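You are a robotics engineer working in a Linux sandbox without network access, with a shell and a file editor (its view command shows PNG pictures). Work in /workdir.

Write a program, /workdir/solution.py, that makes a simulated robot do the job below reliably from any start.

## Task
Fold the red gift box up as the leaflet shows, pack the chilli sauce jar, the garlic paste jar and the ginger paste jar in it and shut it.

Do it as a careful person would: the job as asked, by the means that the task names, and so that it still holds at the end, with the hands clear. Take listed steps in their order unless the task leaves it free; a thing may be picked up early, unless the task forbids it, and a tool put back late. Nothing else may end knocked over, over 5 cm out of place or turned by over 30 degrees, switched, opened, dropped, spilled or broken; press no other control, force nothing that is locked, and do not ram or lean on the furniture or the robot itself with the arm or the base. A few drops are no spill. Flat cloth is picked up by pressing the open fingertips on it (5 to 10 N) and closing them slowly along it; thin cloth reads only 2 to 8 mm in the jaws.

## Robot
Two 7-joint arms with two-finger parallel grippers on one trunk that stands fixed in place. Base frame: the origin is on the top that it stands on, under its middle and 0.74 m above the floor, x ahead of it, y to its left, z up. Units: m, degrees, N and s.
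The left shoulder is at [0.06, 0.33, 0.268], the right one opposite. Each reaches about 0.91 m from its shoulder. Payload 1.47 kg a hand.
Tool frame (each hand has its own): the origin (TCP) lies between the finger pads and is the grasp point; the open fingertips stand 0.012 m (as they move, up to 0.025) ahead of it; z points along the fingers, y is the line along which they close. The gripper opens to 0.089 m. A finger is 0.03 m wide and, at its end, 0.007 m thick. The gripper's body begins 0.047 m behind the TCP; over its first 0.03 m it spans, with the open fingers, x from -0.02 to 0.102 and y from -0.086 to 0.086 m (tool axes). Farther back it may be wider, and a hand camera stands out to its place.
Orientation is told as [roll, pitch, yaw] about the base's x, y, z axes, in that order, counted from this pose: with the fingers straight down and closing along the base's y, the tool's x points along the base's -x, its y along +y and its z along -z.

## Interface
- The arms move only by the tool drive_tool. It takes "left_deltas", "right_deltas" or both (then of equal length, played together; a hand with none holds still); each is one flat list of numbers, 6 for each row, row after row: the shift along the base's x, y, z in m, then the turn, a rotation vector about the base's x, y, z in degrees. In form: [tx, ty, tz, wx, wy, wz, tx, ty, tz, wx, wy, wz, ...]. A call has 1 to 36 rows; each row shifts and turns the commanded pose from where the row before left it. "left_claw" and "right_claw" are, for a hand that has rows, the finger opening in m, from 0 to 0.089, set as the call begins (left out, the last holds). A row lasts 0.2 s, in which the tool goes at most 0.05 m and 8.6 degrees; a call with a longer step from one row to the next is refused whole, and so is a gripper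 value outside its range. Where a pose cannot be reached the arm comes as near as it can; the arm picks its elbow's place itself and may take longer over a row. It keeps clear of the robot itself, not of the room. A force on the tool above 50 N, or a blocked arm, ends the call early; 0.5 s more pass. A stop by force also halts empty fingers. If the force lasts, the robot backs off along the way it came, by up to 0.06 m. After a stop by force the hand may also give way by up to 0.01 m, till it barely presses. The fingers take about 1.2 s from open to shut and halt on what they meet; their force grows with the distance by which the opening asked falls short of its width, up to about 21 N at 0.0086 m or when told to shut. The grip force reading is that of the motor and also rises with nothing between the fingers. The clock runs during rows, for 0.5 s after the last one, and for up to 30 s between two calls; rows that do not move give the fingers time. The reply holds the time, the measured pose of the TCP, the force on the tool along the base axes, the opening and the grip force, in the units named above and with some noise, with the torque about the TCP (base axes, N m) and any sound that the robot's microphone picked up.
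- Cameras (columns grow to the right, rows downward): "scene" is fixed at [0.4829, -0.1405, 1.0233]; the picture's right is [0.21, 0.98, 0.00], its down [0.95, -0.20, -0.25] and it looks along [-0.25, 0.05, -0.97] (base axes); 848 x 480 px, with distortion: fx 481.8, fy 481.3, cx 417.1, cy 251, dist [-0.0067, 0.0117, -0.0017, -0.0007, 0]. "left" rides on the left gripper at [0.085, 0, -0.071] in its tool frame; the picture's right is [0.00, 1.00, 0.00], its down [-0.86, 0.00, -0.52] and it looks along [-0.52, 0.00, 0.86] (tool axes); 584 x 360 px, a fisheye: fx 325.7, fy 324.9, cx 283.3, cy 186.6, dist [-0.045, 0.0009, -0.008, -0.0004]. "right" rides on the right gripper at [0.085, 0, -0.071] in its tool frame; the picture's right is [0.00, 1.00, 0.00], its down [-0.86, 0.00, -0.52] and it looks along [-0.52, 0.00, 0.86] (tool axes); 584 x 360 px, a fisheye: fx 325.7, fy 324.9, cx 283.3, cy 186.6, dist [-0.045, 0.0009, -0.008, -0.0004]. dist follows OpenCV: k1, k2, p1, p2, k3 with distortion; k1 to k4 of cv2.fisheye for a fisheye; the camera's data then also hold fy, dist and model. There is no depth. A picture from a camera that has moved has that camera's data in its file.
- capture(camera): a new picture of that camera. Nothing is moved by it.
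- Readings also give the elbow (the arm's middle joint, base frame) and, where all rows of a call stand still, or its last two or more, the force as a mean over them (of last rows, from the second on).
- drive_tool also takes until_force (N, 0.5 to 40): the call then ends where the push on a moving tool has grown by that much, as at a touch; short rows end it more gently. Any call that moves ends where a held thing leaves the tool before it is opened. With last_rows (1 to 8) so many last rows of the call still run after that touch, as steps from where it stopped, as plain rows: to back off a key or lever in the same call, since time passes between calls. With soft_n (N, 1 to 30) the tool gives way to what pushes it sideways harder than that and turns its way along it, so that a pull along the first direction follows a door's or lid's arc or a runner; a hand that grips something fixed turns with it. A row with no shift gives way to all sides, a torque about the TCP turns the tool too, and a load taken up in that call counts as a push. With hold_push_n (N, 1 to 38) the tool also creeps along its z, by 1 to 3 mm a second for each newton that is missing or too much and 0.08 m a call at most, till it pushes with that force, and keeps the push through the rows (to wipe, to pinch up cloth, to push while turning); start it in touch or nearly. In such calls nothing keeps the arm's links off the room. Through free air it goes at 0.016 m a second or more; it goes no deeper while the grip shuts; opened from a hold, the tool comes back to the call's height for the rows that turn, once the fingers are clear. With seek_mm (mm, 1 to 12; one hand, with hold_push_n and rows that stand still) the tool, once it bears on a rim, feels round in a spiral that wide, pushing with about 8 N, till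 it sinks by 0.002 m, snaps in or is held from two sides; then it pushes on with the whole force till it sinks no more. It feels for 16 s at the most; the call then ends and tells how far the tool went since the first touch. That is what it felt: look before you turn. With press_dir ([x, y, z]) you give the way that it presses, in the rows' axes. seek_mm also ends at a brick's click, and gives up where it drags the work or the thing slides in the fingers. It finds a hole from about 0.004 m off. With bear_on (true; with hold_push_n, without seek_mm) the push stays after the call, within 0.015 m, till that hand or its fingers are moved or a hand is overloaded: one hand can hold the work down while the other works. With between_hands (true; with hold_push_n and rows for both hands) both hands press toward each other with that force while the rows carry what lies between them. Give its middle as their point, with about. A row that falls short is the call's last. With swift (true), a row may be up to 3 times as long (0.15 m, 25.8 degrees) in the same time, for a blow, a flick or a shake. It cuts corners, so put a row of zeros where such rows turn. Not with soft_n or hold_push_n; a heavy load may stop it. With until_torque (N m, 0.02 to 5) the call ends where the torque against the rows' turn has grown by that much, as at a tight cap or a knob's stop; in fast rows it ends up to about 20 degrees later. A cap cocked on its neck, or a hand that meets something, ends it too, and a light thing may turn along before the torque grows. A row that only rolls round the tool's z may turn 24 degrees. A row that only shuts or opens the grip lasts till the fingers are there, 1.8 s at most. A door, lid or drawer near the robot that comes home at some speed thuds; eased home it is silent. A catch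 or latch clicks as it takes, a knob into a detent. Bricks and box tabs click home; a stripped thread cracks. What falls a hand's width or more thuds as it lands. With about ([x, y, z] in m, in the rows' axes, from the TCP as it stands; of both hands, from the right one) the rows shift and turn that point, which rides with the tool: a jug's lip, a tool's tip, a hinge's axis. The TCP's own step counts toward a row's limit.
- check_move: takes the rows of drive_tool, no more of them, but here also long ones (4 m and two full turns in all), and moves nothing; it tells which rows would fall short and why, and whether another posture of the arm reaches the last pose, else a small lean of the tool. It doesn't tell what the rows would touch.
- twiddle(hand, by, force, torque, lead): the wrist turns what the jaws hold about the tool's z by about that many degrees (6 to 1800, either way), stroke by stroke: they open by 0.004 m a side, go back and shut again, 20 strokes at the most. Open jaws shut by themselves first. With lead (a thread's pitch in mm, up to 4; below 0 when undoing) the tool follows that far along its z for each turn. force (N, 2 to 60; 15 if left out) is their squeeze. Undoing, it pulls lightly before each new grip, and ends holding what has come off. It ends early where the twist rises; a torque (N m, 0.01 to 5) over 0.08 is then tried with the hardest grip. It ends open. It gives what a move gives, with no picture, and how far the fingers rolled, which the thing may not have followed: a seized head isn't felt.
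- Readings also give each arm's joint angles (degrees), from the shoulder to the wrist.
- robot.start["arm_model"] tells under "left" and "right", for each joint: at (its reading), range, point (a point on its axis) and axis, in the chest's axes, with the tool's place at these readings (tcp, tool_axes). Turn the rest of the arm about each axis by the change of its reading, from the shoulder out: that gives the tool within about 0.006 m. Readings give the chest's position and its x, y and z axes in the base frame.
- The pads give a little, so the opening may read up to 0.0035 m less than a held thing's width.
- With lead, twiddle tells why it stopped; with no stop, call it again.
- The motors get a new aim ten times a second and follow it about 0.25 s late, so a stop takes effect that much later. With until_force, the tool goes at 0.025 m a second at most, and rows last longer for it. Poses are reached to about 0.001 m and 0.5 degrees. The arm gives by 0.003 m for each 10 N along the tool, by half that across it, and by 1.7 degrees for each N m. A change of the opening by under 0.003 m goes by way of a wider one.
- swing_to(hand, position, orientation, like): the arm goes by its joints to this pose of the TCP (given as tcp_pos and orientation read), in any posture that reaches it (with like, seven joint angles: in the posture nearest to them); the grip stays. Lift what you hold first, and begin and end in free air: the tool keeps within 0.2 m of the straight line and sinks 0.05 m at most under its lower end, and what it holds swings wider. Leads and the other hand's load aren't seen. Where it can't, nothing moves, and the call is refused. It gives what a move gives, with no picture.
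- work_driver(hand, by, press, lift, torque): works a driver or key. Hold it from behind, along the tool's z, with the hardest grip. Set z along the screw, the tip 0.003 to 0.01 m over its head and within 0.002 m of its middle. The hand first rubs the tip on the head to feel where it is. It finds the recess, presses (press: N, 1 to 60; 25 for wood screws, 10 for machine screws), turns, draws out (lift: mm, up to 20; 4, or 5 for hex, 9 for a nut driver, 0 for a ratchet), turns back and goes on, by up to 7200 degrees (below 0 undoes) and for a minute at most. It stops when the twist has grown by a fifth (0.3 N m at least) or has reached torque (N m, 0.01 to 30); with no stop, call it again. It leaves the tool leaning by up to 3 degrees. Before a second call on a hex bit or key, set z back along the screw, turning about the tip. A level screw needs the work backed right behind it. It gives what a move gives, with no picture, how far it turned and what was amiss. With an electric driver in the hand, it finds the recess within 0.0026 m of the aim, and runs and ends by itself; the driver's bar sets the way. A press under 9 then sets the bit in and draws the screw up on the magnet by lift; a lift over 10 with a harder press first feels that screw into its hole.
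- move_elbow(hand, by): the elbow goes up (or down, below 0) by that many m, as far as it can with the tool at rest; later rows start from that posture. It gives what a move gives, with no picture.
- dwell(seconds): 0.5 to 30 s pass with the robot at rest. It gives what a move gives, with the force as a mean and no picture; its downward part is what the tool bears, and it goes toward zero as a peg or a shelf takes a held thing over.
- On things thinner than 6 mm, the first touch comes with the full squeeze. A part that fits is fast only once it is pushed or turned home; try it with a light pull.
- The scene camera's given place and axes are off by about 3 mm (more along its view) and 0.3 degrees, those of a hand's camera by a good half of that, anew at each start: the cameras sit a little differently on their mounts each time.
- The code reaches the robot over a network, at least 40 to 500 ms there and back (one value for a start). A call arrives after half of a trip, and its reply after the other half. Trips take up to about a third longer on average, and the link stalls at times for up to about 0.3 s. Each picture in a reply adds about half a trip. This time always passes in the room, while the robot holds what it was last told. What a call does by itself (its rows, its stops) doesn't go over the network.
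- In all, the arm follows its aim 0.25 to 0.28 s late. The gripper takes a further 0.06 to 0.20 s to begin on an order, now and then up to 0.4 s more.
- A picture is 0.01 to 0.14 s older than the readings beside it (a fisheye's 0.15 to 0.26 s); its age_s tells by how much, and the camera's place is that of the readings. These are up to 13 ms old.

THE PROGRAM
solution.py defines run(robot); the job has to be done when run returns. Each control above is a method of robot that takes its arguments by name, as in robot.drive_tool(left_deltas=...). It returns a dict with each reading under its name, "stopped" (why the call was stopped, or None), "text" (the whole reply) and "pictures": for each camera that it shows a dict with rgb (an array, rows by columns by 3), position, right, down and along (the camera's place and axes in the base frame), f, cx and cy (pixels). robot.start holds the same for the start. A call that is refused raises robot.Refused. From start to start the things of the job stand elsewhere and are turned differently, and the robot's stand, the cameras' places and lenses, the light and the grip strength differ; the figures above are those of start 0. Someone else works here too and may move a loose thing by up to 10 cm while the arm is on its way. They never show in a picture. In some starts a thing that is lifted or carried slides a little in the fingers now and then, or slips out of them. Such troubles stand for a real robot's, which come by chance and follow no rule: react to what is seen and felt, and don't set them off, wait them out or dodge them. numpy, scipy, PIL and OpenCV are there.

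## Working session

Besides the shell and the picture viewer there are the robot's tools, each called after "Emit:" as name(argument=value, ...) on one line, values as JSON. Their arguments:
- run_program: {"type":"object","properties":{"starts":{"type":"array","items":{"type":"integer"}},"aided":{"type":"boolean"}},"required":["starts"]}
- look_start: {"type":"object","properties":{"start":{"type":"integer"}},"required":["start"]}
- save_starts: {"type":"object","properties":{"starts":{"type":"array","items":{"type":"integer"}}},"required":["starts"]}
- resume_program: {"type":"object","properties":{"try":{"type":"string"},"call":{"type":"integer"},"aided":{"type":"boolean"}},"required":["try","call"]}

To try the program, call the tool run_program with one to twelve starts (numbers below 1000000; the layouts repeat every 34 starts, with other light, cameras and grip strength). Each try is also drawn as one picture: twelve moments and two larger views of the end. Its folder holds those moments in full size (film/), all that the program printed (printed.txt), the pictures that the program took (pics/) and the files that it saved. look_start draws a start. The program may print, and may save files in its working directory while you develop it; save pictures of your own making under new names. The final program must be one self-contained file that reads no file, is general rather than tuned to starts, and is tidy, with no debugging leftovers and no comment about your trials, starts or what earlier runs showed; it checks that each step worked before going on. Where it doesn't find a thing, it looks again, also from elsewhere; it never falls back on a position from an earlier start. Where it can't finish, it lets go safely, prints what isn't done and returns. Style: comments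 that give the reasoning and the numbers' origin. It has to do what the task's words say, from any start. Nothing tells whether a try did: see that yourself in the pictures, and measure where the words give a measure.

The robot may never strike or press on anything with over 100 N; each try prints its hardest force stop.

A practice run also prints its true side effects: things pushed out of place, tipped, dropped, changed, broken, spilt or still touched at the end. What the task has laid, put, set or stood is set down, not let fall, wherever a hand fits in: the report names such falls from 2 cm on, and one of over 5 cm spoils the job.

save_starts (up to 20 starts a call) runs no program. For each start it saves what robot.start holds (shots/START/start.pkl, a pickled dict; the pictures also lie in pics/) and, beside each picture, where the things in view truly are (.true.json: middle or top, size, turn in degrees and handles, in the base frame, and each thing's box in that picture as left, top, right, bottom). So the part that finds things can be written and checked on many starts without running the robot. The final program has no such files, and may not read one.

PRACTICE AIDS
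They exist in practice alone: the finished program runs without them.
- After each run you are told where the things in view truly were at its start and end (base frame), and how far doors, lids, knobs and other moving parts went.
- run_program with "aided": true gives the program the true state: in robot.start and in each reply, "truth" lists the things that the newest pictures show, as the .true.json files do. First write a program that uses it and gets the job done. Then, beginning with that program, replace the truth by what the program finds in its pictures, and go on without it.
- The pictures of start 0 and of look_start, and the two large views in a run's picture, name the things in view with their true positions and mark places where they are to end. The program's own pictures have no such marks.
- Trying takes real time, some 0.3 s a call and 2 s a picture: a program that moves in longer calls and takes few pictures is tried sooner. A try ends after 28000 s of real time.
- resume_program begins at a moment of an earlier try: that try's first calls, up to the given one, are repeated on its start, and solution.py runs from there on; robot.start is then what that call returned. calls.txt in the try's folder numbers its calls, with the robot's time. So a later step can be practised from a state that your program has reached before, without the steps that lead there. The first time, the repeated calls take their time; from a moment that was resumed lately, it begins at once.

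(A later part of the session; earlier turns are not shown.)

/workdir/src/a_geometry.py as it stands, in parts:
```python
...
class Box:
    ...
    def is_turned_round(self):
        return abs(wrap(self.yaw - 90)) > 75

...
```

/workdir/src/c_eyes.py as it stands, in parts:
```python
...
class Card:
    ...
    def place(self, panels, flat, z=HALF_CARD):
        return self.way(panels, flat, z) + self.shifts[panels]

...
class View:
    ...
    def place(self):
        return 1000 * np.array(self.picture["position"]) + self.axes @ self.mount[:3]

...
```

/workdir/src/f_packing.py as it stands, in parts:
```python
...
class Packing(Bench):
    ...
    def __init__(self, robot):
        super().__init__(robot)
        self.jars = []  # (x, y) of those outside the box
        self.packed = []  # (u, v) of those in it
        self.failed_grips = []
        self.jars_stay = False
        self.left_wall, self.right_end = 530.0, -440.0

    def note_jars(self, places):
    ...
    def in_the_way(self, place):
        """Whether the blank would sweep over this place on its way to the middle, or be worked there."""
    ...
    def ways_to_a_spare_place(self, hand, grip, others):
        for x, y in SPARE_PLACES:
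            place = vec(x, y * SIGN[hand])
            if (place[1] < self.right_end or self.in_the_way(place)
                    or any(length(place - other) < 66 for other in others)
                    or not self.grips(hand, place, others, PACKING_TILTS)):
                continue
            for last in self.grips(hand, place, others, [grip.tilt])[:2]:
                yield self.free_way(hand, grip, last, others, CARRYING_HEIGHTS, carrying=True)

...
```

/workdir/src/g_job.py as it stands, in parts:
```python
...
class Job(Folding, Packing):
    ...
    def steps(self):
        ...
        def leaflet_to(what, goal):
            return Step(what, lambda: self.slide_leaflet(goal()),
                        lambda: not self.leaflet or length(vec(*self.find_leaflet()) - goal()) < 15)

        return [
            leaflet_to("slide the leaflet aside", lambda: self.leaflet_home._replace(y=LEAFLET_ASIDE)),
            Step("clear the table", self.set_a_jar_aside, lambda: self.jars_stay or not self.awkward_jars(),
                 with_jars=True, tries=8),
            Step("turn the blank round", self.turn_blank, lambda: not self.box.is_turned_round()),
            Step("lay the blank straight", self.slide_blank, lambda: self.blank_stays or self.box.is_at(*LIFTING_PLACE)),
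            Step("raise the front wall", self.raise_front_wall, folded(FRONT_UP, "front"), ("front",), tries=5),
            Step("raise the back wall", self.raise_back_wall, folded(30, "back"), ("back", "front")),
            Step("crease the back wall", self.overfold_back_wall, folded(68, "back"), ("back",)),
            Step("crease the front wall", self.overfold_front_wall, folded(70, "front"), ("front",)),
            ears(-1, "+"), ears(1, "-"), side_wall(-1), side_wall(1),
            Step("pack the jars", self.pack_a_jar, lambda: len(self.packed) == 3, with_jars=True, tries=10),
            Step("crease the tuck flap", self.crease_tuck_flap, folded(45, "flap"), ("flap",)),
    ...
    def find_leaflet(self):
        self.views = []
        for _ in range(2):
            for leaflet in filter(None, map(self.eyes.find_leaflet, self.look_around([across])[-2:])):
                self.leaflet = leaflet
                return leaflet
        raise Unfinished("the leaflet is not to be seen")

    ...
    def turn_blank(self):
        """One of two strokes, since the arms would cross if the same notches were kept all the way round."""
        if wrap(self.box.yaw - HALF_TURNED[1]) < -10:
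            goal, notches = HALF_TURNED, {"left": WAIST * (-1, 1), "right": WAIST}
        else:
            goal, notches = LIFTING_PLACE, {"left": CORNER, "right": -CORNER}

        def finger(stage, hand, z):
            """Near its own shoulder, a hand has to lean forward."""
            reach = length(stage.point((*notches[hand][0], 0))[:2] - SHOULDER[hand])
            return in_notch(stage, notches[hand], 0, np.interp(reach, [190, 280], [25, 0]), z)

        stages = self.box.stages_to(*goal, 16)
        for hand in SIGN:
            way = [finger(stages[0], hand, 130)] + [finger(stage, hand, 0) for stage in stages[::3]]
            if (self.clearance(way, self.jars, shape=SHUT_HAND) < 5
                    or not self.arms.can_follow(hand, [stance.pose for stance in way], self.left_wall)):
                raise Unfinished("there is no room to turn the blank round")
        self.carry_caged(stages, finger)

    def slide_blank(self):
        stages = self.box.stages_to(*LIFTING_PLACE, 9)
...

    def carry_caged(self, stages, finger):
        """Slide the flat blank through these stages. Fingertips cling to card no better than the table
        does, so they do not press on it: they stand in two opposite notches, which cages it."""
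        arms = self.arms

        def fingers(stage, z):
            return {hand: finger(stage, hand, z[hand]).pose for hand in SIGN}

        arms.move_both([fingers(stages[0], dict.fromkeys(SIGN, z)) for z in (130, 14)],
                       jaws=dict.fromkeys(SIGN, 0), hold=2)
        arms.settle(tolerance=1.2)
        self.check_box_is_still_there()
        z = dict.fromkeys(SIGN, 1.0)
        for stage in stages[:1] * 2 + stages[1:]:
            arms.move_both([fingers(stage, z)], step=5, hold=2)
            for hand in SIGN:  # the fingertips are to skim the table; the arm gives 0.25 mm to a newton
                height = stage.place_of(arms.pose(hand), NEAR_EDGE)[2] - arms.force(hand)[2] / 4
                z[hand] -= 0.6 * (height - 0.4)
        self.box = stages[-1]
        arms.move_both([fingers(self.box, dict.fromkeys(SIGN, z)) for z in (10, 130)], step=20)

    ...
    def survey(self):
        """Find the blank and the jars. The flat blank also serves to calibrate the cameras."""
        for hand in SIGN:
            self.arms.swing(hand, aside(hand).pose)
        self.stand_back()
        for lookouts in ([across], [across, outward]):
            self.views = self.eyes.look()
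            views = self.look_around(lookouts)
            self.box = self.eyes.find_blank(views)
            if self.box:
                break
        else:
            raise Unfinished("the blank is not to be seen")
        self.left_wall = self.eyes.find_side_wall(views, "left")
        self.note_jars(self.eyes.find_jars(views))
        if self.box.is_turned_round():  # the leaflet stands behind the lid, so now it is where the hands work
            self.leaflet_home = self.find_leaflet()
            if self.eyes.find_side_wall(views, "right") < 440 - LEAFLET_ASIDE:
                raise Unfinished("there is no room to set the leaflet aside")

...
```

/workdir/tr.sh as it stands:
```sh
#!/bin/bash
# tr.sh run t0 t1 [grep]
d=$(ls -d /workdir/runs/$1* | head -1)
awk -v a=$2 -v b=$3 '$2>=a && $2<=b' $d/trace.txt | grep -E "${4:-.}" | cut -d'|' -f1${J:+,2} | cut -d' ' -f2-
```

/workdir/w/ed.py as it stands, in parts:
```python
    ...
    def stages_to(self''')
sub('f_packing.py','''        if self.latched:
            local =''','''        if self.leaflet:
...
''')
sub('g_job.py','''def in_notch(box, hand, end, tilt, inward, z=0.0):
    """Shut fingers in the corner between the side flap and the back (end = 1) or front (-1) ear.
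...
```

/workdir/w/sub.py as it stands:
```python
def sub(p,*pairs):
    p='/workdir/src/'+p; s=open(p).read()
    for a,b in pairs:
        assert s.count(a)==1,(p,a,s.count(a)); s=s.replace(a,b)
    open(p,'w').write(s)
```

```bash
cd /workdir && for f in $(ls runs/0[6-8]*/trace.txt); do awk -v f=$(dirname $f | cut -d/ -f2) '/take_hold<raise_back_wall/{n++} n>=2 && /pinch<take_hold/ && !d{d=1; split($0,a,"|"); p=a[1]} d==1 && /slide_box<raise_back_wall/{split($0,a,"|"); print f, p; d=2}' $f; done | sed 's/pinch<take_hold L[^R]*//' | cut -c1-90 | tail -50; ./tr.sh 087 526 716 | grep -v press | cut -c1-150
```

```text
061_start0 101 179 R*326,-106,51 F-2,0,6 w2.9 ey320,-283  
061_start10 120 226 R*345,-93,53 F-1,-1,7 w2.9 ey303,-264  
061_start11 100 185 R*307,-110,49 F-1,0,5 w2.6 ey308,-290  
061_start13 125 202 R*264,-118,46 F-0,-0,1 w2.8 ey315,-293  
061_start22 117 202 R*348,-36,50 F-2,0,7 w2.7 ey312,-267  
061_start3 101 174 R*290,-149,50 F-1,1,7 w2.9 ey330,-307  
061_start4 116 238 R*345,-53,50 F-1,-0,6 w3.0 ey319,-267  
061_start5 103 206 R*286,60,54 F-1,0,5 w2.7 ey324,-227  
061_start7 86 171 R*357,86,51 F-1,0,4 w2.5 ey319,-196  
061_start8 119 228 R*291,79,48 F-0,-0,1 w3.0 ey316,-208  
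061_start9 94 190 R*204,-115,49 F-0,0,3 w2.8 ey313,-348  
063_start50 122 239 R*299,-183,50 F-1,1,6 w3.0 ey303,-314  
063_start52 100 193 R*323,80,51 F-1,0,5 w2.6 ey326,-216  
063_start54 97 170 R*250,-29,47 F0,0,0 w3.0 ey343,-255  
063_start57 103 181 R*205,-216,52 F-2,1,7 w3.0 ey321,-396  
063_start59 103 186 R*340,-74,51 F-2,-0,7 w2.9 ey319,-277  
063_start60 136 288 R*256,34,50 F-1,0,5 w2.7 ey333,-243  
063_start62 113 189 R*327,-192,50 F-2,1,8 w3.1 ey322,-305  
063_start63 102 188 R*360,-152,52 F-1,-1,8 w2.9 ey325,-280  
065_start40 159 278 R*344,-46,51 F-2,-0,6 w2.7 ey314,-259  
065_start41 110 236 R*347,-25,49 F-2,-0,5 w3.0 ey336,-251  
065_start65 132 215 R*336,-39,51 F-1,0,5 w2.6 ey319,-266  
065_start66 124 232 R*332,-58,50 F-1,0,6 w2.7 ey320,-273  
065_start67 111 183 R*342,-36,52 F-2,-0,6 w2.5 ey306,-257  
065_start85 135 256 R*352,-41,50 F-1,0,5 w2.6 ey310,-259  
065_start89 159 285 R*344,-37,50 F-2,-0,6 w2.7 ey326,-254  
065_start92 160 339 R*350,-42,52 F-1,-0,5 w2.7 ey314,-256  
065_start96 179 317 R*344,-53,49 F-2,0,6 w3.3 ey312,-268  
069_start36 176 300 R*344,-56,50 F-1,0,4 w2.7 ey307,-252  
069_start43 135 199 R*341,-45,52 F-2,0,6 w2.9 ey329,-255  
069_start54 184 248 R*342,-49,51 F-2,0,7 w2.7 ey317,-262  
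069_start66 134 231 R*330,-49,50 F-2,0,6 w2.8 ey324,-264  
069_start83 114 179 R*335,-30,50 F-2,0,6 w3.0 ey322,-255  
069_start91 126 195 R*208,-219,50 F-1,1,6 w2.9 ey325,-394  
069_start92 183 333 R*343,-51,51 F-2,0,5 w2.9 ey304,-248  
069_start97 144 265 R*344,-59,49 F-1,0,6 w2.9 ey322,-256  
077_start112 140 199 R*342,-54,49 F-1,0,5 w2.8 ey319,-258  
077_start114 118 173 R*342,-48,50 F-2,0,6 w3.0 ey321,-267  
077_start115 152 228 R*334,-60,50 F-2,0,6 w2.7 ey315,-264  
077_start117 152 211 R*337,-43,48 F-1,0,5 w2.9 ey313,-264  
077_start118 175 279 R*336,-63,48 F-1,0,6 w2.8 ey320,-267  
077_start119 179 254 R*343,-50,50 F-1,0,6 w3.0 ey321,-254  
077_start120 185 231 R*343,-42,48 F-1,0,6 w2.7 ey336,-263  
077_start123 118 214 R*342,-40,49 F-1,0,5 w2.7 ey323,-264  
077_start124 163 248 R*343,-40,50 F-1,1,5 w2.5 ey320,-264  
077_start155 150 274 R*333,-49,51 F-1,0,6 w3.3 ey316,-268  
087_start35 260 460 R*324,-56,52 F-2,0,6 w2.8 ey319,-263  
526 raise_back_wall<<module> L 251,252,28 F-2,0,24 w0.0 R*383,-4,112 F0,0,0 w40.2 ey309,-244  
531 push_back_wall_over<raise_back_wall L 251,252,28 F-3,1,25 w0.0 R*111,-148,214 F0,-0,-0 w0.0 ey309,-498  
534 push_back_wall_over<raise_back_wall L 251,252,28 F-2,0,24 w0.0 R*68,-94,92 F-0,-0,0 w0.0 ey309,-469  
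540 push_back_wall_over<raise_back_wall L 251,252,28 F-2,1,25 w0.0 R*317,-69,119 F0,0,-0 w0.0 ey309,-324  
544 push_back_wall_over<raise_back_wall L 251,252,28 F-2,1,25 w0.0 R*260,1,65 F-0,1,-0 w0.0 ey309,-285  
546 crush<push_back_wall_over L 251,252,28 F-2,1,25 w0.0 R*267,2,59 F-0,0,0 w0.0 ey309,-279  
548 crush<push_back_wall_over L 251,252,28 F-2,1,25 w0.0 R*270,2,53 F-0,0,0 w0.0 ey309,-272  
552 push_back_wall_over<raise_back_wall L 251,252,28 F-1,0,24 w0.0 R*312,-70,123 F-0,1,1 w0.0 ey309,-327  
560 push_back_wall_over<raise_back_wall L 251,252,28 F-2,1,25 w0.0 R*381,-150,195 F0,-1,-1 w0.0 ey309,-337  
562 unpin<raise_back_wall L*257,266,134 F0,-1,-0 w0.0 R 381,-150,195 F-0,-1,0 w0.0 ey302,-338  
564 stand_back<watch L*385,150,252 F0,0,0 w0.0 R*385,-148,255 F-0,-0,0 w0.0 ey299,-323  
565 settle<stand_back L*384,150,255 F0,0,-0 w0.0 R 385,-148,255 F-0,-0,0 w0.0 ey300,-323  
570 raise_front_wall<raise_back_wall L*254,58,95 F0,1,-0 w0.0 R*448,-43,144 F0,-1,-1 w0.0 ey329,-282  
572 pin<raise_front_wall L*256,58,39 F0,-0,-0 w0.0 R 448,-43,145 F0,-0,0 w0.0 ey293,-282  
574 pin<raise_front_wall L*255,57,29 F-0,0,1 w0.0 R 448,-43,144 F0,0,-0 w0.0 ey287,-282  
588 raise_front_wall<raise_back_wall L 256,57,28 F-7,4,30 w0.0 R*441,11,27 F0,0,-0 w0.0 ey290,-231  
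592 raise_front_wall<raise_back_wall L 256,56,28 F-7,4,30 w0.0 R*354,10,66 F4,0,-0 w0.0 ey290,-244  
594 raise_front_wall<raise_back_wall L 256,56,28 F-6,4,30 w0.0 R*423,12,80 F0,0,-0 w0.0 ey290,-245  
596 unpin<raise_front_wall L*246,70,119 F0,-1,0 w0.0 R 423,11,80 F0,0,0 w0.0 ey346,-245  
600 stand_back<watch L*381,149,257 F0,0,0 w0.0 R*385,-149,255 F-0,-0,0 w0.0 ey292,-325  
601 settle<stand_back L*385,150,256 F-0,-0,-0 w0.0 R 385,-149,255 F-0,0,-0 w0.0 ey294,-324  
605 raise_back_wall<<module> L*360,276,239 F-0,1,-0 w0.0 R 385,-149,255 F0,1,-1 w0.0 ey306,-324  
609 take_hold<raise_back_wall L 360,276,239 F0,0,0 w0.0 R*385,-0,96 F-0,-0,0 w43.2 ey306,-256  
613 take_hold<raise_back_wall L 360,276,239 F0,0,0 w0.0 R*363,-1,46 F0,0,0 w43.2 ey306,-249  
616 pinch<take_hold L 360,276,239 F0,-0,-0 w0.0 R*363,-1,46 F0,-0,0 w2.8 ey306,-249  
618 slide_box<raise_back_wall L 360,276,239 F0,1,0 w0.0 R*419,-3,47 F0,-0,0 w2.8 ey306,-243  
621 raise_back_wall<<module> L*231,61,84 F-1,0,0 w0.0 R 419,-3,47 F-1,0,-0 w2.8 ey315,-243  
622 pin<raise_back_wall L*234,62,39 F1,-0,0 w0.0 R 419,-3,47 F-0,-0,1 w2.8 ey272,-243  
624 pin<raise_back_wall L*233,61,27 F1,1,5 w0.0 R 419,-3,47 F0,0,1 w2.8 ey262,-243  
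642 raise_back_wall<<module> L 233,61,28 F-3,3,26 w0.0 R*302,-4,163 F2,-2,-4 w2.8 ey261,-298  
646 raise_back_wall<<module> L 234,61,27 F1,1,21 w0.0 R*382,-3,127 F-4,2,-5 w2.8 ey259,-264  
648 unpin<raise_back_wall L*223,63,63 F0,-0,0 w0.0 R 384,-4,129 F0,0,-0 w2.8 ey302,-266  
651 raise_back_wall<<module> L*302,251,221 F1,0,-0 w0.0 R 384,-4,129 F-0,1,-1 w2.8 ey266,-266  
654 raise_back_wall<<module> L 302,251,221 F0,-0,-1 w0.0 R*419,-3,47 F-0,0,2 w2.8 ey266,-242  
656 slide_box<raise_back_wall L 302,251,221 F0,-0,-1 w0.0 R*356,-5,48 F0,-0,1 w2.8 ey266,-250  
658 pin_side_flap<raise_back_wall L*254,250,86 F0,-1,-1 w0.0 R 356,-5,48 F0,0,2 w2.8 ey294,-250  
660 pin<pin_side_flap L*254,249,40 F1,0,-0 w0.0 R 357,-5,48 F-0,-0,1 w2.8 ey295,-250  
662 pin<pin_side_flap L*255,250,29 F-2,0,8 w0.0 R 356,-5,48 F0,0,-1 w2.8 ey294,-246  
672 raise_back_wall<<module> L 255,250,28 F-3,2,26 w0.0 R*357,-5,48 F1,0,-1 w39.9 ey297,-246  
673 raise_back_wall<<module> L 255,250,28 F-4,2,28 w0.0 R*384,-6,110 F-1,-0,-0 w39.9 ey297,-261  
678 push_back_wall_over<raise_back_wall L 255,250,28 F-3,1,26 w0.0 R*112,-149,214 F-0,-0,0 w0.0 ey297,-465  
682 push_back_wall_over<raise_back_wall L 255,250,28 F-3,2,26 w0.0 R*70,-92,92 F-1,0,1 w0.0 ey297,-466  
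687 push_back_wall_over<raise_back_wall L 256,250,27 F-2,2,25 w0.0 R*317,-69,117 F-1,-0,1 w0.0 ey297,-322  
692 push_back_wall_over<raise_back_wall L 256,250,27 F-2,2,25 w0.0 R*260,2,66 F-1,-0,1 w0.0 ey297,-281  
694 crush<push_back_wall_over L 256,250,28 F-2,2,25 w0.0 R*266,2,60 F-5,-2,7 w0.0 ey297,-277  
695 crush<push_back_wall_over L 256,250,27 F-1,2,25 w0.0 R*272,3,55 F-5,-6,17 w0.0 ey297,-274  
697 crush<push_back_wall_over L 256,250,27 F-1,2,25 w0.0 R*274,3,54 F-6,-6,17 w0.0 ey297,-271  
701 push_back_wall_over<raise_back_wall L 256,250,27 F-0,2,26 w0.0 R*313,-69,122 F0,1,1 w0.0 ey297,-324  
709 push_back_wall_over<raise_back_wall L 256,250,27 F-0,2,24 w0.0 R*384,-150,193 F0,0,-0 w0.0 ey297,-334  
710 unpin<raise_back_wall L*267,261,137 F-0,-1,-0 w0.0 R 383,-150,193 F0,0,1 w0.0 ey275,-334  
713 stand_back<watch L*385,149,253 F0,-0,0 w0.0 R*385,-147,252 F-0,0,0 w0.0 ey290,-320  
714 settle<stand_back L 385,149,253 F0,-0,0 w0.0 R*386,-150,255 F-0,-0,0 w0.0 ey290,-324  
```

```bash
cd /workdir && d=runs/087_start35; ls $d $d/film; grep -n "capture" $d/calls.txt | awk '$2>440 && $2<620' | head -20; ls $d/pics | grep png | sed -n 1,200p | tr '\n' ' ' | cut -c1-1500; cat w/film.py
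```

```text
runs/087_start35:
calls.txt
film
film.png
log.txt
looks.pkl
marks.txt
pics
printed.txt
solution.py
trace.txt

runs/087_start35/film:
00_0s.png
01_78s.png
02_214s.png
03_478s.png
04_642s.png
05_787s.png
06_911s.png
07_987s.png
08_1059s.png
09_1232s.png
10_1320s.png
11_1423s.png
250:250 442.8 s capture
251:251 443.1 s capture
252:252 443.3 s capture
256:256 453.6 s capture
257:257 453.8 s capture
258:258 454.1 s capture
309:309 565.5 s capture
310:310 565.7 s capture
311:311 566.0 s capture
314:314 572.0 s capture
315:315 572.3 s capture
316:316 572.5 s capture
332:332 601.1 s capture
333:333 601.4 s capture
334:334 601.6 s capture
337:337 609.5 s capture
338:338 609.8 s capture
339:339 610.0 s capture
000_left.png 000_right.png 000_scene.png 005_left.png 006_right.png 007_scene.png 009_left.png 010_right.png 011_scene.png 014_left.png 019_right.png 025_left.png 026_right.png 027_scene.png 030_left.png 035_right.png 043_left.png 044_right.png 045_scene.png 048_left.png 053_right.png 072_left.png 073_right.png 074_scene.png 076_left.png 077_right.png 078_scene.png 080_left.png 084_right.png 097_left.png 110_left.png 111_right.png 112_scene.png 118_left.png 119_right.png 120_scene.png 144_left.png 145_right.png 146_scene.png 151_left.png 152_right.png 153_scene.png 175_left.png 176_right.png 177_scene.png 182_left.png 183_right.png 184_scene.png 210_left.png 211_right.png 212_scene.png 228_left.png 229_right.png 230_scene.png 245_left.png 246_right.png 247_scene.png 251_left.png 252_right.png 253_scene.png 283_left.png 284_right.png 285_scene.png 289_left.png 290_right.png 291_scene.png 346_left.png 347_right.png 348_scene.png 351_left.png 352_right.png 353_scene.png 369_left.png 370_right.png 371_scene.png 374_left.png 375_right.png 376_scene.png 425_left.png 426_right.png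 427_scene.png 432_left.png 433_right.png 434_scene.png 452_left.png 453_right.png 454_scene.png 457_left.png 458_right.png 459_scene.png 467_left.png 468_right.png 469_scene.png 472_left.png 473_right.png 474_scene.png 498_left.png 499_right.png 500_scene.png 503_left.png 504_right.png 505_scene.png 513_left.png 514_right.png 515_scene.png 518_left.png 519_right.png 520_scene.png 548_left.png 549_right.png
import sys,cv2,numpy as np,glob,pickle
# film.py run t0 t1 [cam] [max] : pictures of the looks between two times
run=sorted(glob.glob(f'/workdir/runs/{sys.argv[1]}*'))[0]; t0,t1=float(sys.argv[2]),float(sys.argv[3]); cam=sys.argv[4] if len(sys.argv)>4 else ''
T={int(l.split()[0]):float(l.split()[1]) for l in open(run+'/calls.txt') if l[0].isdigit() or l.strip()[0].isdigit()}
fs=sorted(glob.glob(run+'/pics/*.png')); calls=[float(l.split()[1]) for l in open(run+'/calls.txt') if ' capture' in l]
fs=fs[-len(calls):] if len(fs)>=len(calls) else fs; calls=calls[-len(fs):]
sel=[(f,t) for f,t in zip(fs,calls) if t0<=t<=t1 and cam.strip('-') in f.split('/')[-1]][:int(sys.argv[5]) if len(sys.argv)>5 else 6]
ims=[]
for f,t in sel:
    im=cv2.resize(cv2.imread(f),(584,345)); cv2.putText(im,f.split('/')[-1][:-4]+f' {t:.0f}',(4,18),0,0.6,(0,255,0),2); ims.append(im)
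n=min(3,len(ims))
while len(ims)%n: ims.append(ims[0]*0)
cv2.imwrite('/workdir/w/v.png',np.vstack([np.hstack(ims[i:i+n]) for i in range(0,len(ims),n)]))
```

```bash
cd /workdir && python3 -c "
import cv2,numpy as np
d='runs/087_start35/'
fs=[d+'pics/253_scene.png',d+'film/03_478s.png',d+'pics/285_scene.png',d+'pics/283_left.png']
ims=[cv2.resize(cv2.imread(f),(760,450)) for f in fs]
cv2.imwrite('w/v.png',np.vstack([np.hstack(ims[:2]),np.hstack(ims[2:])]))"
```

```text
(no output)
```

View /workdir/w/v.png

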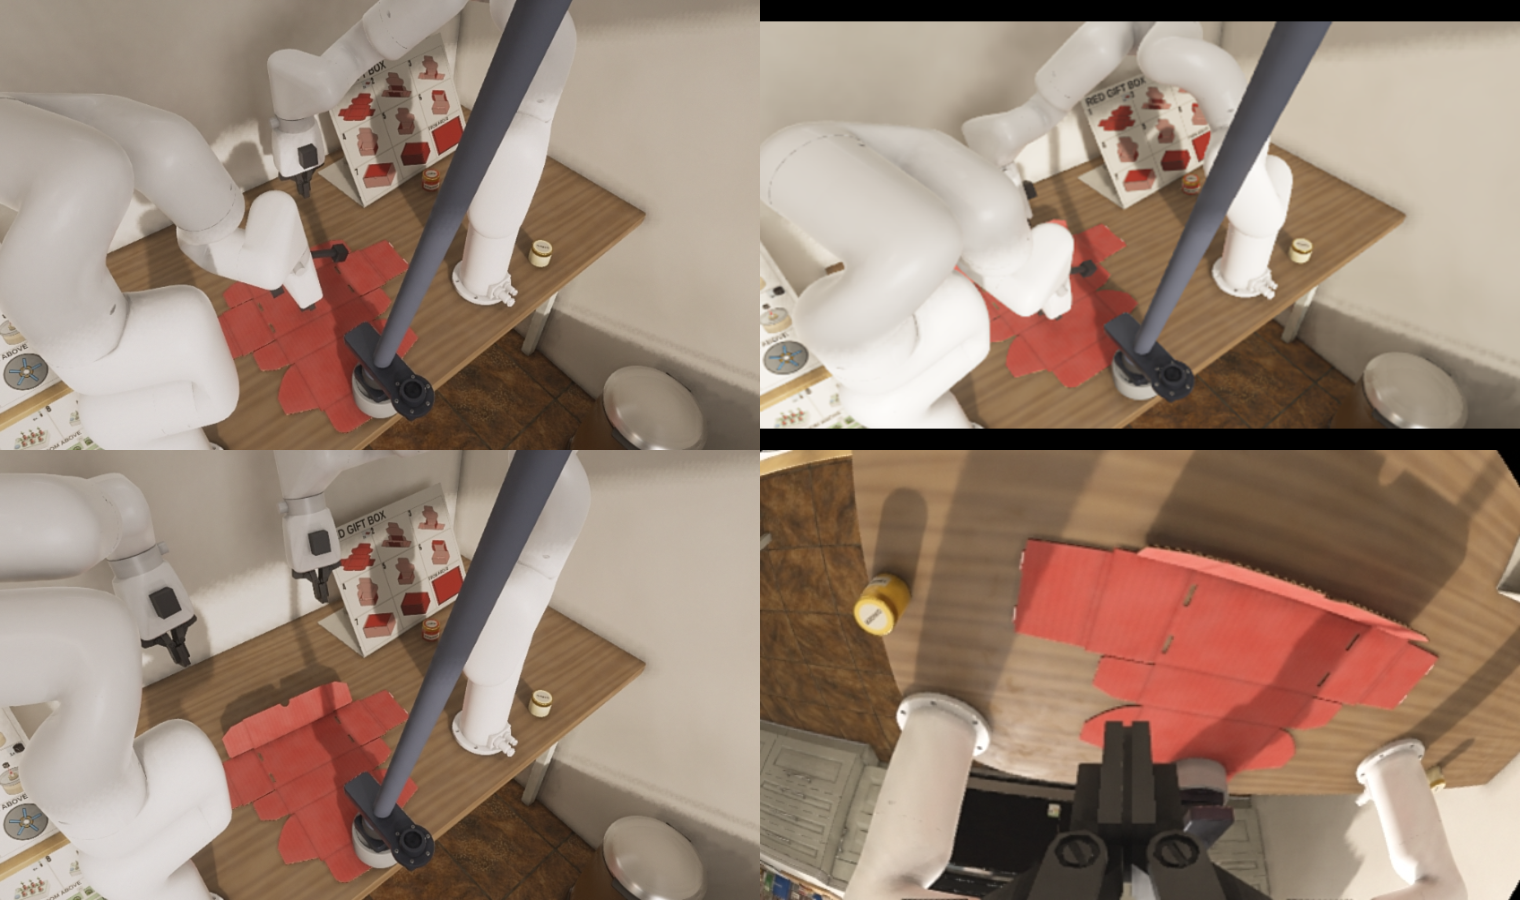

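```bash
cd /workdir && for f in $(ls runs/0[6-8]*/trace.txt); do awk -v f=$(dirname $f | cut -d/ -f2) '/pin<raise_back_wall/{n++; if(n%2==0){split($0,a," "); s=a[4]" "a[5]}; w=1; next} w&&/press<pin/{next} w&&/raise_back_wall</{split($0,a,"|"); print f, s, "->", a[1]; w=0}' $f; done | sed 's/raise_back_wall<<module>//; s/ ey.*//' | cut -c1-130 | tail -52
```

```text
065_start66 L*232,60,27 F-2,3,9 -> 137 263  L*300,251,219 F-0,-1,-1 w0.0 R 385,-6,129 F-0,-1,0 w2.6
065_start67 L*231,59,27 F-0,3,7 -> 124 206  L 231,59,26 F-2,2,19 w0.0 R*300,-7,168 F3,-3,6 w3.4
065_start67 L*231,59,27 F-0,3,7 -> 127 215  L*300,249,219 F-0,-1,-1 w0.0 R 383,-7,129 F0,-1,-1 w2.9
065_start85 L*230,58,27 F-2,1,5 -> 151 287  L 230,58,26 F-2,3,22 w0.1 R*302,-6,166 F2,-3,4 w3.2
065_start85 L*230,58,27 F-2,1,5 -> 154 297  L*298,250,220 F-1,0,0 w0.1 R 384,-5,129 F0,-0,-1 w2.7
065_start89 L*230,59,28 F-0,0,0 -> 177 320  L 230,59,26 F-2,1,19 w0.0 R*303,-5,167 F3,-1,5 w3.3
065_start89 L*230,59,28 F-0,0,0 -> 180 329  L*298,250,222 F0,1,-0 w0.0 R 384,-4,129 F-1,0,0 w2.7
065_start92 L*233,59,27 F0,1,3 -> 177 375  L 233,59,26 F-2,1,19 w0.0 R*305,-7,168 F3,-7,7 w3.2
065_start92 L*233,59,27 F0,1,3 -> 180 385  L*300,250,220 F-0,-1,1 w0.0 R 385,-6,129 F-0,1,1 w2.8
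065_start96 L*232,61,27 F-0,3,8 -> 193 344  L 232,60,26 F-1,1,16 w0.0 R*304,-5,166 F2,-0,6 w3.1
065_start96 L*232,61,27 F-0,3,8 -> 196 353  L*299,251,219 F0,-1,-1 w0.0 R 385,-6,127 F0,0,-1 w3.0
069_start36 L*232,59,27 F-1,3,10 -> 190 329  L 231,58,26 F-1,0,19 w0.0 R*303,-8,166 F2,-5,6 w2.9
069_start36 L*232,59,27 F-1,3,10 -> 193 338  L*299,251,218 F-1,-0,1 w0.0 R 386,-7,129 F-1,-0,-0 w2.8
069_start43 L*232,61,26 F-2,3,9 -> 150 225  L 232,61,26 F-1,1,18 w0.0 R*302,-5,168 F3,-4,7 w2.9
069_start43 L*232,61,26 F-2,3,9 -> 153 233  L*300,251,220 F0,-0,0 w0.0 R 383,-4,128 F-1,-0,0 w2.9
069_start54 L*233,61,27 F1,2,8 -> 196 270  L 233,61,26 F0,2,17 w0.1 R*304,-6,167 F3,-2,7 w2.9
069_start54 L*233,61,27 F1,2,8 -> 199 279  L*300,252,219 F0,0,-0 w0.1 R 384,-6,128 F0,0,0 w2.9
069_start66 L*232,60,27 F-2,3,9 -> 148 259  L 232,60,26 F-2,1,19 w0.1 R*303,-4,166 F3,-0,6 w3.4
069_start66 L*232,60,27 F-2,3,9 -> 151 268  L*301,252,220 F0,-0,-1 w0.1 R 384,-5,128 F-0,-0,-1 w2.6
069_start83 L*232,61,28 F-1,1,3 -> 130 206  L 231,61,26 F-1,1,19 w0.1 R*302,-4,166 F3,-4,8 w3.0
069_start83 L*232,61,28 F-1,1,3 -> 133 215  L*300,252,221 F1,-0,-0 w0.1 R 382,-4,128 F-0,0,-1 w3.0
069_start91 L*230,59,27 F-2,3,8 -> 137 222  L 230,59,26 F-0,-1,14 w0.2 R*303,-7,166 F3,-7,6 w3.2
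069_start91 L*230,59,27 F-2,3,8 -> 140 230  L*298,251,219 F1,0,-0 w0.2 R 385,-5,128 F0,-1,-0 w2.7
069_start92 L*232,61,27 F-1,2,4 -> 195 361  L 232,61,26 F-2,2,17 w0.0 R*302,-6,167 F3,-7,6 w3.0
069_start92 L*232,61,27 F-1,2,4 -> 198 371  L*297,253,220 F0,0,1 w0.0 R 384,-5,130 F0,0,0 w2.8
069_start97 L*231,60,27 F-1,3,6 -> 155 290  L 231,60,26 F-1,2,18 w0.0 R*302,-4,165 F3,-5,6 w2.8
069_start97 L*231,60,27 F-1,3,6 -> 158 300  L*299,248,219 F-0,0,0 w0.0 R 383,-4,128 F-1,0,-1 w3.0
077_start112 L*232,59,27 F-2,2,5 -> 151 220  L 231,58,26 F-0,1,16 w0.2 R*303,-6,165 F3,-2,5 w2.8
077_start112 L*232,59,27 F-2,2,5 -> 154 228  L*300,250,220 F0,0,-0 w0.2 R 384,-5,128 F-1,0,0 w2.8
077_start114 L*232,61,27 F-2,2,7 -> 130 195  L 232,61,26 F-1,1,16 w0.1 R*304,-5,166 F3,-2,6 w3.1
077_start114 L*232,61,27 F-2,2,7 -> 133 204  L*300,251,220 F1,0,0 w0.1 R 385,-5,128 F0,1,-0 w3.0
077_start115 L*230,60,27 F-2,5,13 -> 166 254  L 230,60,26 F-1,1,19 w0.0 R*301,-4,166 F3,-2,6 w3.0
077_start115 L*230,60,27 F-2,5,13 -> 169 263  L*299,251,218 F-0,-0,0 w0.0 R 382,-3,128 F0,-1,-1 w2.6
077_start117 L*232,60,27 F-2,1,6 -> 163 233  L 231,60,26 F-1,1,16 w0.3 R*301,-6,164 F3,1,4 w2.9
077_start117 L*232,60,27 F-2,1,6 -> 166 242  L*301,252,222 F-0,0,-0 w0.3 R 383,-6,127 F-1,1,-1 w2.9
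077_start118 L*231,61,27 F-1,2,5 -> 186 302  L 231,61,26 F-1,3,21 w0.0 R*300,-7,165 F2,-4,2 w3.1
077_start118 L*231,61,27 F-1,2,5 -> 189 312  L*300,253,221 F0,-0,0 w0.0 R 384,-6,130 F0,1,-0 w2.9
077_start119 L*232,60,27 F-2,4,9 -> 192 279  L 232,60,26 F-2,2,21 w0.0 R*303,-5,166 F3,-2,5 w3.1
077_start119 L*232,60,27 F-2,4,9 -> 195 288  L*300,252,220 F-0,0,-0 w0.0 R 384,-4,128 F0,-1,-1 w2.9
077_start120 L*230,58,27 F-2,3,9 -> 202 258  L 230,58,26 F-0,-1,17 w0.0 R*301,-7,164 F3,1,2 w3.2
077_start120 L*230,58,27 F-2,3,9 -> 205 267  L*297,248,218 F0,1,0 w0.0 R 386,-7,127 F1,-0,1 w2.6
077_start123 L*232,60,27 F-1,1,3 -> 129 239  L 232,60,26 F-2,0,16 w0.1 R*302,-4,165 F3,1,4 w3.0
077_start123 L*232,60,27 F-1,1,3 -> 132 248  L*301,252,220 F-0,-1,0 w0.1 R 383,-4,128 F-0,0,0 w2.6
077_start124 L*233,59,27 F-1,2,4 -> 182 280  L 233,60,26 F-2,1,20 w0.0 R*302,-8,166 F3,-4,6 w3.4
077_start124 L*233,59,27 F-1,2,4 -> 185 289  L*301,250,220 F0,-1,-0 w0.0 R 384,-7,128 F-0,0,-0 w2.7
077_start155 L*233,60,27 F-3,5,14 -> 162 301  L 232,60,26 F-1,1,18 w0.0 R*304,-5,167 F3,-2,6 w3.2
077_start155 L*233,60,27 F-3,5,14 -> 165 310  L*301,251,218 F-0,0,-1 w0.0 R 385,-5,129 F0,0,0 w3.1
087_start35 L*230,60,26 F-2,7,16 -> 277 490  L 229,60,26 F-4,3,24 w0.0 R*306,-5,174 F5,-11,20 w2.8
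087_start35 L*230,60,26 F-2,7,16 -> 280 499  L*297,252,218 F0,0,0 w0.0 R 383,-3,128 F-1,-0,-0 w2.6
087_start35 L*257,266,134 F0,-1,-0 -> 335 605  L*360,276,239 F-0,1,-0 w0.0 R 385,-149,255 F0,1,-1 w0.0
087_start35 L*233,61,27 F1,1,5 -> 356 642  L 233,61,28 F-3,3,26 w0.0 R*302,-4,163 F2,-2,-4 w2.8
087_start35 L*233,61,27 F1,1,5 -> 359 651  L*302,251,221 F1,0,-0 w0.0 R 384,-4,129 F-0,1,-1 w2.8
```

```bash
cd /workdir && cat w/sub.py && cat > w/e90.py <<'E'
from sub import sub
sub('g_job.py',
('''self.turn_blank, lambda: not self.box.is_turned_round()),''','''self.turn_blank, lambda: not self.box.is_turned_round(), tries=8),'''),
('''        self.carry_caged(stages, finger)

''','''        self.carry_caged(stages, finger, skim=-0.5)  # so long a stroke leaves no room for riding up on the card

'''),
('''    def carry_caged(self, stages, finger):''','''    def carry_caged(self, stages, finger, skim=0.4):'''),
('''        for stage in stages[:1] * 2 + stages[1:]:''','''        for stage in stages[:1] * (2 if skim > 0 else 4) + stages[1:]:'''),
('''(height - 0.4)''','''(height - skim)'''),
)
sub('f_packing.py',
('''            if (place[1] < self.right_end or self.in_the_way(place)
''','''            if (not self.right_end <= place[1] < self.left_end or self.in_the_way(place)
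'''),
('''        self.left_wall, self.right_end = 530.0, -440.0
''','''        self.left_wall = 530.0
        self.left_end, self.right_end = np.inf, -440.0  # of the table
'''),
)
sub('g_job.py',
('''            self.leaflet_home = self.find_leaflet()
''','''            self.leaflet_home = self.find_leaflet()
            self.left_end = 350  # along a wall, the table is sure to reach only as far as the arm's base
'''))
E
cd w && python3 e90.py && cd .. && ./build.py from=087:2 last=3
```

```text
def sub(p,*pairs):
    p='/workdir/src/'+p; s=open(p).read()
    for a,b in pairs:
        assert s.count(a)==1,(p,a,s.count(a)); s=s.replace(a,b)
    open(p,'w').write(s)
try runs/087_start35 call 89
```

Emit:
resume_program(try="runs/087_start35", call=89, aided=true)

```text
start 35: the program ran to its end; ended at 384 s after 121 calls; force stops 2, the hardest at 50 N; side effects: none; picture: runs/088_start35/film.png
truly, at the start (base frame, m): red gift box middle [0.081, -0.163, 0.002], turned -83.0 degrees; chilli sauce jar middle [0.363, -0.459, 0.02], turned -120.0 degrees; red gift box inside top [0.085, -0.163, 0.003], turned -83.0 degrees; garlic paste jar middle [0.022, -0.48, 0.02], turned 33.0 degrees; ginger paste jar middle [0.184, 0.2, 0.02], turned 104.0 degrees; gift box leaflet middle [0.525, -0.042, 0.133], turned -85.0 degrees; red gift box tuck flap middle [0.339, -0.13, 0.002], turned to -0.0 degrees (shut 90.0, open 0.0); red gift box lid middle [0.256, -0.141, 0.002], turned to -0.0 degrees (shut 90.0, open 0.0); red gift box left lid wing middle [0.242, -0.031, 0.002], turned to 0.0 degrees (shut 90.0, open 0.0); red gift box right lid wing middle [0.27, -0.251, 0.002], turned to 0.0 degrees (shut 90.0, open 0.0); red gift box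 back wall middle [0.17, -0.152, 0.002], turned to -0.0 degrees (shut 90.0, open 0.0); red gift box left back ear middle [0.153, -0.033, 0.002], turned to 0.0 degrees (shut 90.0, open 0.0); red gift box right back ear middle [0.183, -0.271, 0.002], turned to 0.0 degrees (shut 90.0, open 0.0); red gift box right inner wall middle [0.107, -0.364, 0.002], turned to 0.0 degrees (shut 90.0, open 0.0); red gift box right wall top middle [0.102, -0.329, 0.002], turned to 0.0 degrees (shut 90.0, open 0.0)
truly, at the end (base frame, m): red gift box middle [0.267, 0.002, 0.002], turned 84.0 degrees; chilli sauce jar middle [0.363, -0.459, 0.02], turned -120.0 degrees; red gift box inside top [0.263, 0.003, 0.003], turned 84.0 degrees; garlic paste jar middle [0.022, -0.48, 0.02], turned 33.0 degrees; ginger paste jar middle [0.27, 0.345, 0.02], turned 148.0 degrees; red gift box right front ear middle [0.367, 0.112, 0.002], turned to 0.0 degrees (shut 90.0, open 0.0); red gift box left front ear middle [0.341, -0.126, 0.002], turned to -0.1 degrees (shut 90.0, open 0.0); red gift box right wall top middle [0.285, 0.168, 0.002], turned to 0.0 degrees (shut 90.0, open 0.0); red gift box right outer wall middle [0.281, 0.133, 0.002], turned to 0.0 degrees (shut 90.0, open 0.0); red gift box right inner wall middle [0.288, 0.203, 0.002], turned to -0.0 degrees (shut 90.0, open 0.0); red gift box left outer wall middle [0.253, -0.128, 0.002], turned to 0.0 degrees (shut 90.0, open 0.0); red gift box left wall top middle [0.249, -0.164, 0.002], turned to -0.0 degrees (shut 90.0, open 0.0); red gift box front wall middle [0.355, -0.007, 0.002], turned to -0.1 degrees (shut 90.0, open 0.0); red gift box left inner wall middle [0.246, -0.199, 0.002], turned to -0.0 degrees (shut 90.0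, open 0.0); red gift box right back ear middle [0.192, 0.131, 0.002], turned to 0.0 degrees (shut 90.0, open 0.0); red gift box left back ear middle [0.167, -0.108, 0.002], turned to 0.0 degrees (shut 90.0, open 0.0)
truly, parts that move: red gift box tuck flap turns from 90 (shut) to 0 (open) degrees: -0 at the start, -0 to -0 on the way, -0 at the end; red gift box lid turns from 90 (shut) to 0 (open) degrees: -0 at the start, -0 to 0.2 on the way, 0 at the end; red gift box left lid wing turns from 90 (shut) to 0 (open) degrees: 0 at the start, -0.1 to 0 on the way, 0 at the end; red gift box right lid wing turns from 90 (shut) to 0 (open) degrees: 0 at the start, -0.2 to 0.1 on the way, 0.1 at the end; red gift box back wall turns from 90 (shut) to 0 (open) degrees: -0 at the start, -0 to 0.1 on the way, 0.1 at the end; red gift box left back ear turns from 90 (shut) to 0 (open) degrees: 0 at the start, 0 to 0.1 on the way, 0 at the end; red gift box right back ear turns from 90 (shut) to 0 (open) degrees: 0 at the start, -0.1 to 0.1 on the way, 0 at the end; red gift box right inner wall turns from 90 (shut) to 0 (open) degrees: 0 at the start, 0 to 0 on the way, -0 at the end
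  STOP 230.6 stopped in row 6 (right hand): the force on the tool passed its limit at 50 N (the reading
turn the blank round: stopped in row 6 (right hand): the force on the tool passed its limit at 50 N (the readings are from after the stop); the commanded pose is now the measured one
  STOP 272.4 stopped in row 2 (right hand): the force on the tool passed its limit at 50 N (the reading
turn the blank round: stopped in row 2 (right hand): the force on the tool passed its limit at 50 N (the readings are from after the stop); the commanded pose is now the measured one
ended 3 calls 121 cpu 3
```

```bash
cd /workdir && cat runs/088*/log.txt; ./tr.sh 088 0 400 'carry' | cut -c1-130
```

```text
[382s] 2 turn the blank round: box 267,2,84 err 0.3 -0.4 -0.07  ey0.50
[384s] 3 lay the blank straight: box 267,2,84  | est  ey0.45
213 carry_caged<turn_blank L*198,-10,40 F-0,-0,-1 w0.0 R*223,-270,41 F0,-0,-0 w0.0 ey247,-344  
215 settle<carry_caged L*194,-11,38 F-0,-0,-0 w0.0 R*225,-269,43 F0,-0,0 w0.0 ey246,-344  
218 carry_caged<turn_blank L*193,-10,25 F0,-0,-0 w0.0 R*226,-270,30 F0,-0,-0 w0.0 ey230,-335  
219 carry_caged<turn_blank L*193,-10,24 F1,-1,2 w0.0 R*226,-270,29 F0,0,0 w0.0 ey230,-334  
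220 carry_caged<turn_blank L*193,-10,24 F1,-1,2 w0.0 R*227,-270,28 F1,-2,4 w0.0 ey230,-338  
221 carry_caged<turn_blank L*193,-10,24 F1,-1,2 w0.0 R*227,-270,28 F1,-0,3 w0.0 ey230,-336  
224 carry_caged<turn_blank L*194,9,24 F-1,-1,3 w0.0 R*247,-249,28 F-2,-2,4 w0.0 ey244,-333  
226 carry_caged<turn_blank L*196,28,24 F-0,-1,1 w0.0 R*273,-226,28 F0,0,0 w0.0 ey266,-333  
229 carry_caged<turn_blank L*196,43,24 F-1,-2,4 w0.0 R*305,-207,25 F-0,-0,1 w0.0 ey274,-323  
231 carry_caged<turn_blank L*197,54,24 F0,0,1 w0.0 R*315,-191,25 F1,0,-1 w0.0 ey276,-318 stopped in row 6 (right hand): the force 
251 carry_caged<turn_blank L*189,45,42 F0,-0,-0 w0.0 R*314,-195,39 F0,0,-0 w0.0 ey287,-324  
252 settle<carry_caged L*189,42,38 F-0,-0,0 w0.0 R*314,-194,38 F0,-0,-0 w0.0 ey280,-326  
255 carry_caged<turn_blank L*189,40,25 F-0,0,-0 w0.0 R*312,-194,24 F-0,-0,3 w0.0 ey274,-320  
256 carry_caged<turn_blank L*189,39,24 F-5,8,19 w0.0 R*312,-194,24 F-0,-0,3 w0.0 ey274,-320  
257 carry_caged<turn_blank L*188,40,25 F0,-0,-0 w0.0 R*312,-194,24 F-0,0,3 w0.0 ey273,-320  
258 carry_caged<turn_blank L*189,40,24 F-0,-0,1 w0.0 R*312,-194,24 F-0,-0,3 w0.0 ey274,-320  
261 carry_caged<turn_blank L*189,51,24 F-0,-0,1 w0.0 R*328,-174,24 F-3,-4,8 w0.0 ey276,-308  
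263 carry_caged<turn_blank L*191,60,24 F-1,-1,3 w0.0 R*343,-153,27 F-1,-1,3 w0.0 ey280,-301  
265 carry_caged<turn_blank L*192,72,24 F-0,0,1 w0.0 R*358,-130,27 F-2,-3,9 w0.0 ey284,-296  
267 carry_caged<turn_blank L*194,81,24 F-1,-1,3 w0.0 R*371,-109,26 F-2,-3,9 w0.0 ey285,-285  
269 carry_caged<turn_blank L*195,90,24 F-1,-2,3 w0.0 R*384,-90,26 F-2,-4,10 w0.0 ey287,-277  
271 carry_caged<turn_blank L*196,98,24 F-1,-2,3 w0.0 R*396,-71,26 F-3,-4,12 w0.0 ey292,-268  
272 carry_caged<turn_blank L*196,99,24 F-1,-0,-0 w0.0 R*396,-70,25 F0,0,1 w0.0 ey290,-267 stopped in row 2 (right hand): the force
291 carry_caged<turn_blank L*196,102,40 F0,-1,-0 w0.0 R*396,-73,39 F-0,0,-1 w0.0 ey304,-272  
292 settle<carry_caged L*197,101,38 F-0,-0,0 w0.0 R*394,-75,37 F-0,-0,-0 w0.0 ey304,-273  
295 carry_caged<turn_blank L*197,101,24 F-0,0,3 w0.0 R*393,-77,24 F-0,0,1 w0.0 ey295,-273  
296 carry_caged<turn_blank L*197,101,24 F-0,1,3 w0.0 R*393,-77,24 F0,0,1 w0.0 ey295,-273  
297 carry_caged<turn_blank L*197,101,24 F1,2,4 w0.0 R*392,-77,24 F1,-1,3 w0.0 ey295,-273  
298 carry_caged<turn_blank L*197,101,24 F1,3,5 w0.0 R*392,-77,24 F1,-1,3 w0.0 ey295,-273  
300 carry_caged<turn_blank L*197,104,25 F0,0,0 w0.0 R*401,-64,24 F-1,-1,3 w0.0 ey293,-266  
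302 carry_caged<turn_blank L*198,109,24 F0,0,-0 w0.0 R*407,-52,24 F-1,-2,4 w0.0 ey299,-258  
303 carry_caged<turn_blank L*198,112,24 F-0,-0,1 w0.0 R*414,-40,24 F-2,-3,6 w0.0 ey301,-254  
305 carry_caged<turn_blank L*200,115,25 F0,-1,2 w0.0 R*422,-27,24 F0,-0,0 w0.0 ey302,-248  
307 carry_caged<turn_blank L*200,118,25 F-0,-1,3 w0.0 R*427,-14,24 F0,-0,1 w0.0 ey305,-244  
308 carry_caged<turn_blank L*201,122,25 F-1,-1,3 w0.0 R*433,-2,24 F-0,-1,2 w0.0 ey303,-237  
310 carry_caged<turn_blank L*202,125,25 F-1,-1,4 w0.0 R*438,9,24 F0,-1,1 w0.0 ey304,-231  
312 carry_caged<turn_blank L*203,128,25 F-1,-2,4 w0.0 R*444,21,25 F0,-0,-0 w0.0 ey305,-226  
313 carry_caged<turn_blank L*204,133,26 F0,-0,1 w0.0 R*451,35,24 F-0,-1,2 w0.0 ey303,-222  
315 carry_caged<turn_blank L*205,135,26 F-0,-0,3 w0.0 R*455,47,24 F-0,-1,1 w0.0 ey306,-214  
317 carry_caged<turn_blank L*206,138,26 F-1,-0,0 w0.0 R*458,57,24 F0,-2,3 w0.0 ey303,-206  
318 carry_caged<turn_blank L*207,139,26 F-1,-2,3 w0.0 R*464,69,24 F-0,-0,-0 w0.0 ey307,-203  
320 carry_caged<turn_blank L*209,142,26 F-2,-1,4 w0.0 R*468,81,24 F0,-1,3 w0.0 ey305,-197  
322 carry_caged<turn_blank L*211,144,26 F-0,-1,3 w0.0 R*471,92,24 F0,-1,2 w0.0 ey301,-190  
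323 carry_caged<turn_blank L*211,147,26 F-1,0,1 w0.0 R*475,103,24 F-1,-2,3 w0.0 ey302,-184  
326 carry_caged<turn_blank L*212,146,154 F0,-0,-1 w0.0 R*475,102,155 F-1,-0,-0 w0.0 ey347,-212  
335 carry_caged<turn_blank L*478,22,39 F0,0,-0 w0.0 R*118,-32,39 F0,0,-1 w0.0 ey276,-308  
336 settle<carry_caged L*477,22,38 F-0,-0,0 w0.0 R*117,-30,39 F-0,0,0 w0.0 ey273,-304  
339 carry_caged<turn_blank L*475,22,25 F-0,0,0 w0.0 R*117,-30,25 F-0,-0,0 w0.0 ey272,-291  
340 carry_caged<turn_blank L*475,22,24 F-0,0,1 w0.0 R*117,-30,25 F0,0,1 w0.0 ey272,-291  
342 carry_caged<turn_blank L*475,22,24 F-0,0,1 w0.0 R*117,-30,25 F-1,-1,4 w0.0 ey272,-291  
343 carry_caged<turn_blank L*475,22,24 F-0,-0,0 w0.0 R*117,-30,25 F-1,-1,5 w0.0 ey272,-291  
345 carry_caged<turn_blank L*469,43,24 F1,-1,2 w0.0 R*120,-49,24 F-1,3,5 w0.0 ey280,-304  
347 carry_caged<turn_blank L*459,62,24 F0,0,1 w0.0 R*124,-68,24 F-0,2,4 w0.0 ey288,-316  
349 carry_caged<turn_blank L*448,84,24 F1,-1,2 w0.0 R*133,-90,25 F0,0,1 w0.0 ey293,-332  
352 carry_caged<turn_blank L*434,105,25 F0,-0,1 w0.0 R*145,-109,26 F-0,-0,0 w0.0 ey304,-338  
354 carry_caged<turn_blank L*419,123,24 F1,-1,3 w0.0 R*156,-124,26 F-2,1,4 w0.0 ey308,-338  
356 carry_caged<turn_blank L*402,139,24 F2,-2,5 w0.0 R*171,-139,27 F0,-0,1 w0.0 ey308,-336  
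358 carry_caged<turn_blank L*378,153,24 F0,0,1 w0.0 R*185,-151,27 F-0,-0,1 w0.0 ey308,-337  
360 carry_caged<turn_blank L*355,165,25 F0,0,0 w0.0 R*203,-160,27 F-3,2,7 w0.0 ey306,-328  
363 carry_caged<turn_blank L*332,174,24 F1,-1,3 w0.0 R*222,-169,27 F-2,1,4 w0.0 ey302,-323  
365 carry_caged<turn_blank L*308,178,24 F2,1,4 w0.0 R*243,-176,26 F0,-0,0 w0.0 ey298,-319  
367 carry_caged<turn_blank L*285,180,24 F3,1,6 w0.0 R*268,-181,26 F0,-0,0 w0.0 ey301,-316  
369 carry_caged<turn_blank L*258,180,24 F2,1,4 w0.0 R*288,-179,26 F-2,1,7 w0.0 ey306,-313  
371 carry_caged<turn_blank L*236,174,26 F2,0,4 w0.0 R*307,-175,26 F-5,-2,11 w0.0 ey308,-310  
373 carry_caged<turn_blank L*215,167,28 F1,1,4 w0.0 R*324,-167,26 F-3,-3,9 w0.0 ey313,-306  
375 carry_caged<turn_blank L*197,159,29 F3,3,10 w0.0 R*343,-158,27 F-2,-3,7 w0.0 ey314,-301  
377 carry_caged<turn_blank L*196,159,157 F0,-1,-1 w0.0 R*343,-159,154 F-0,0,-0 w0.0 ey360,-333  
```

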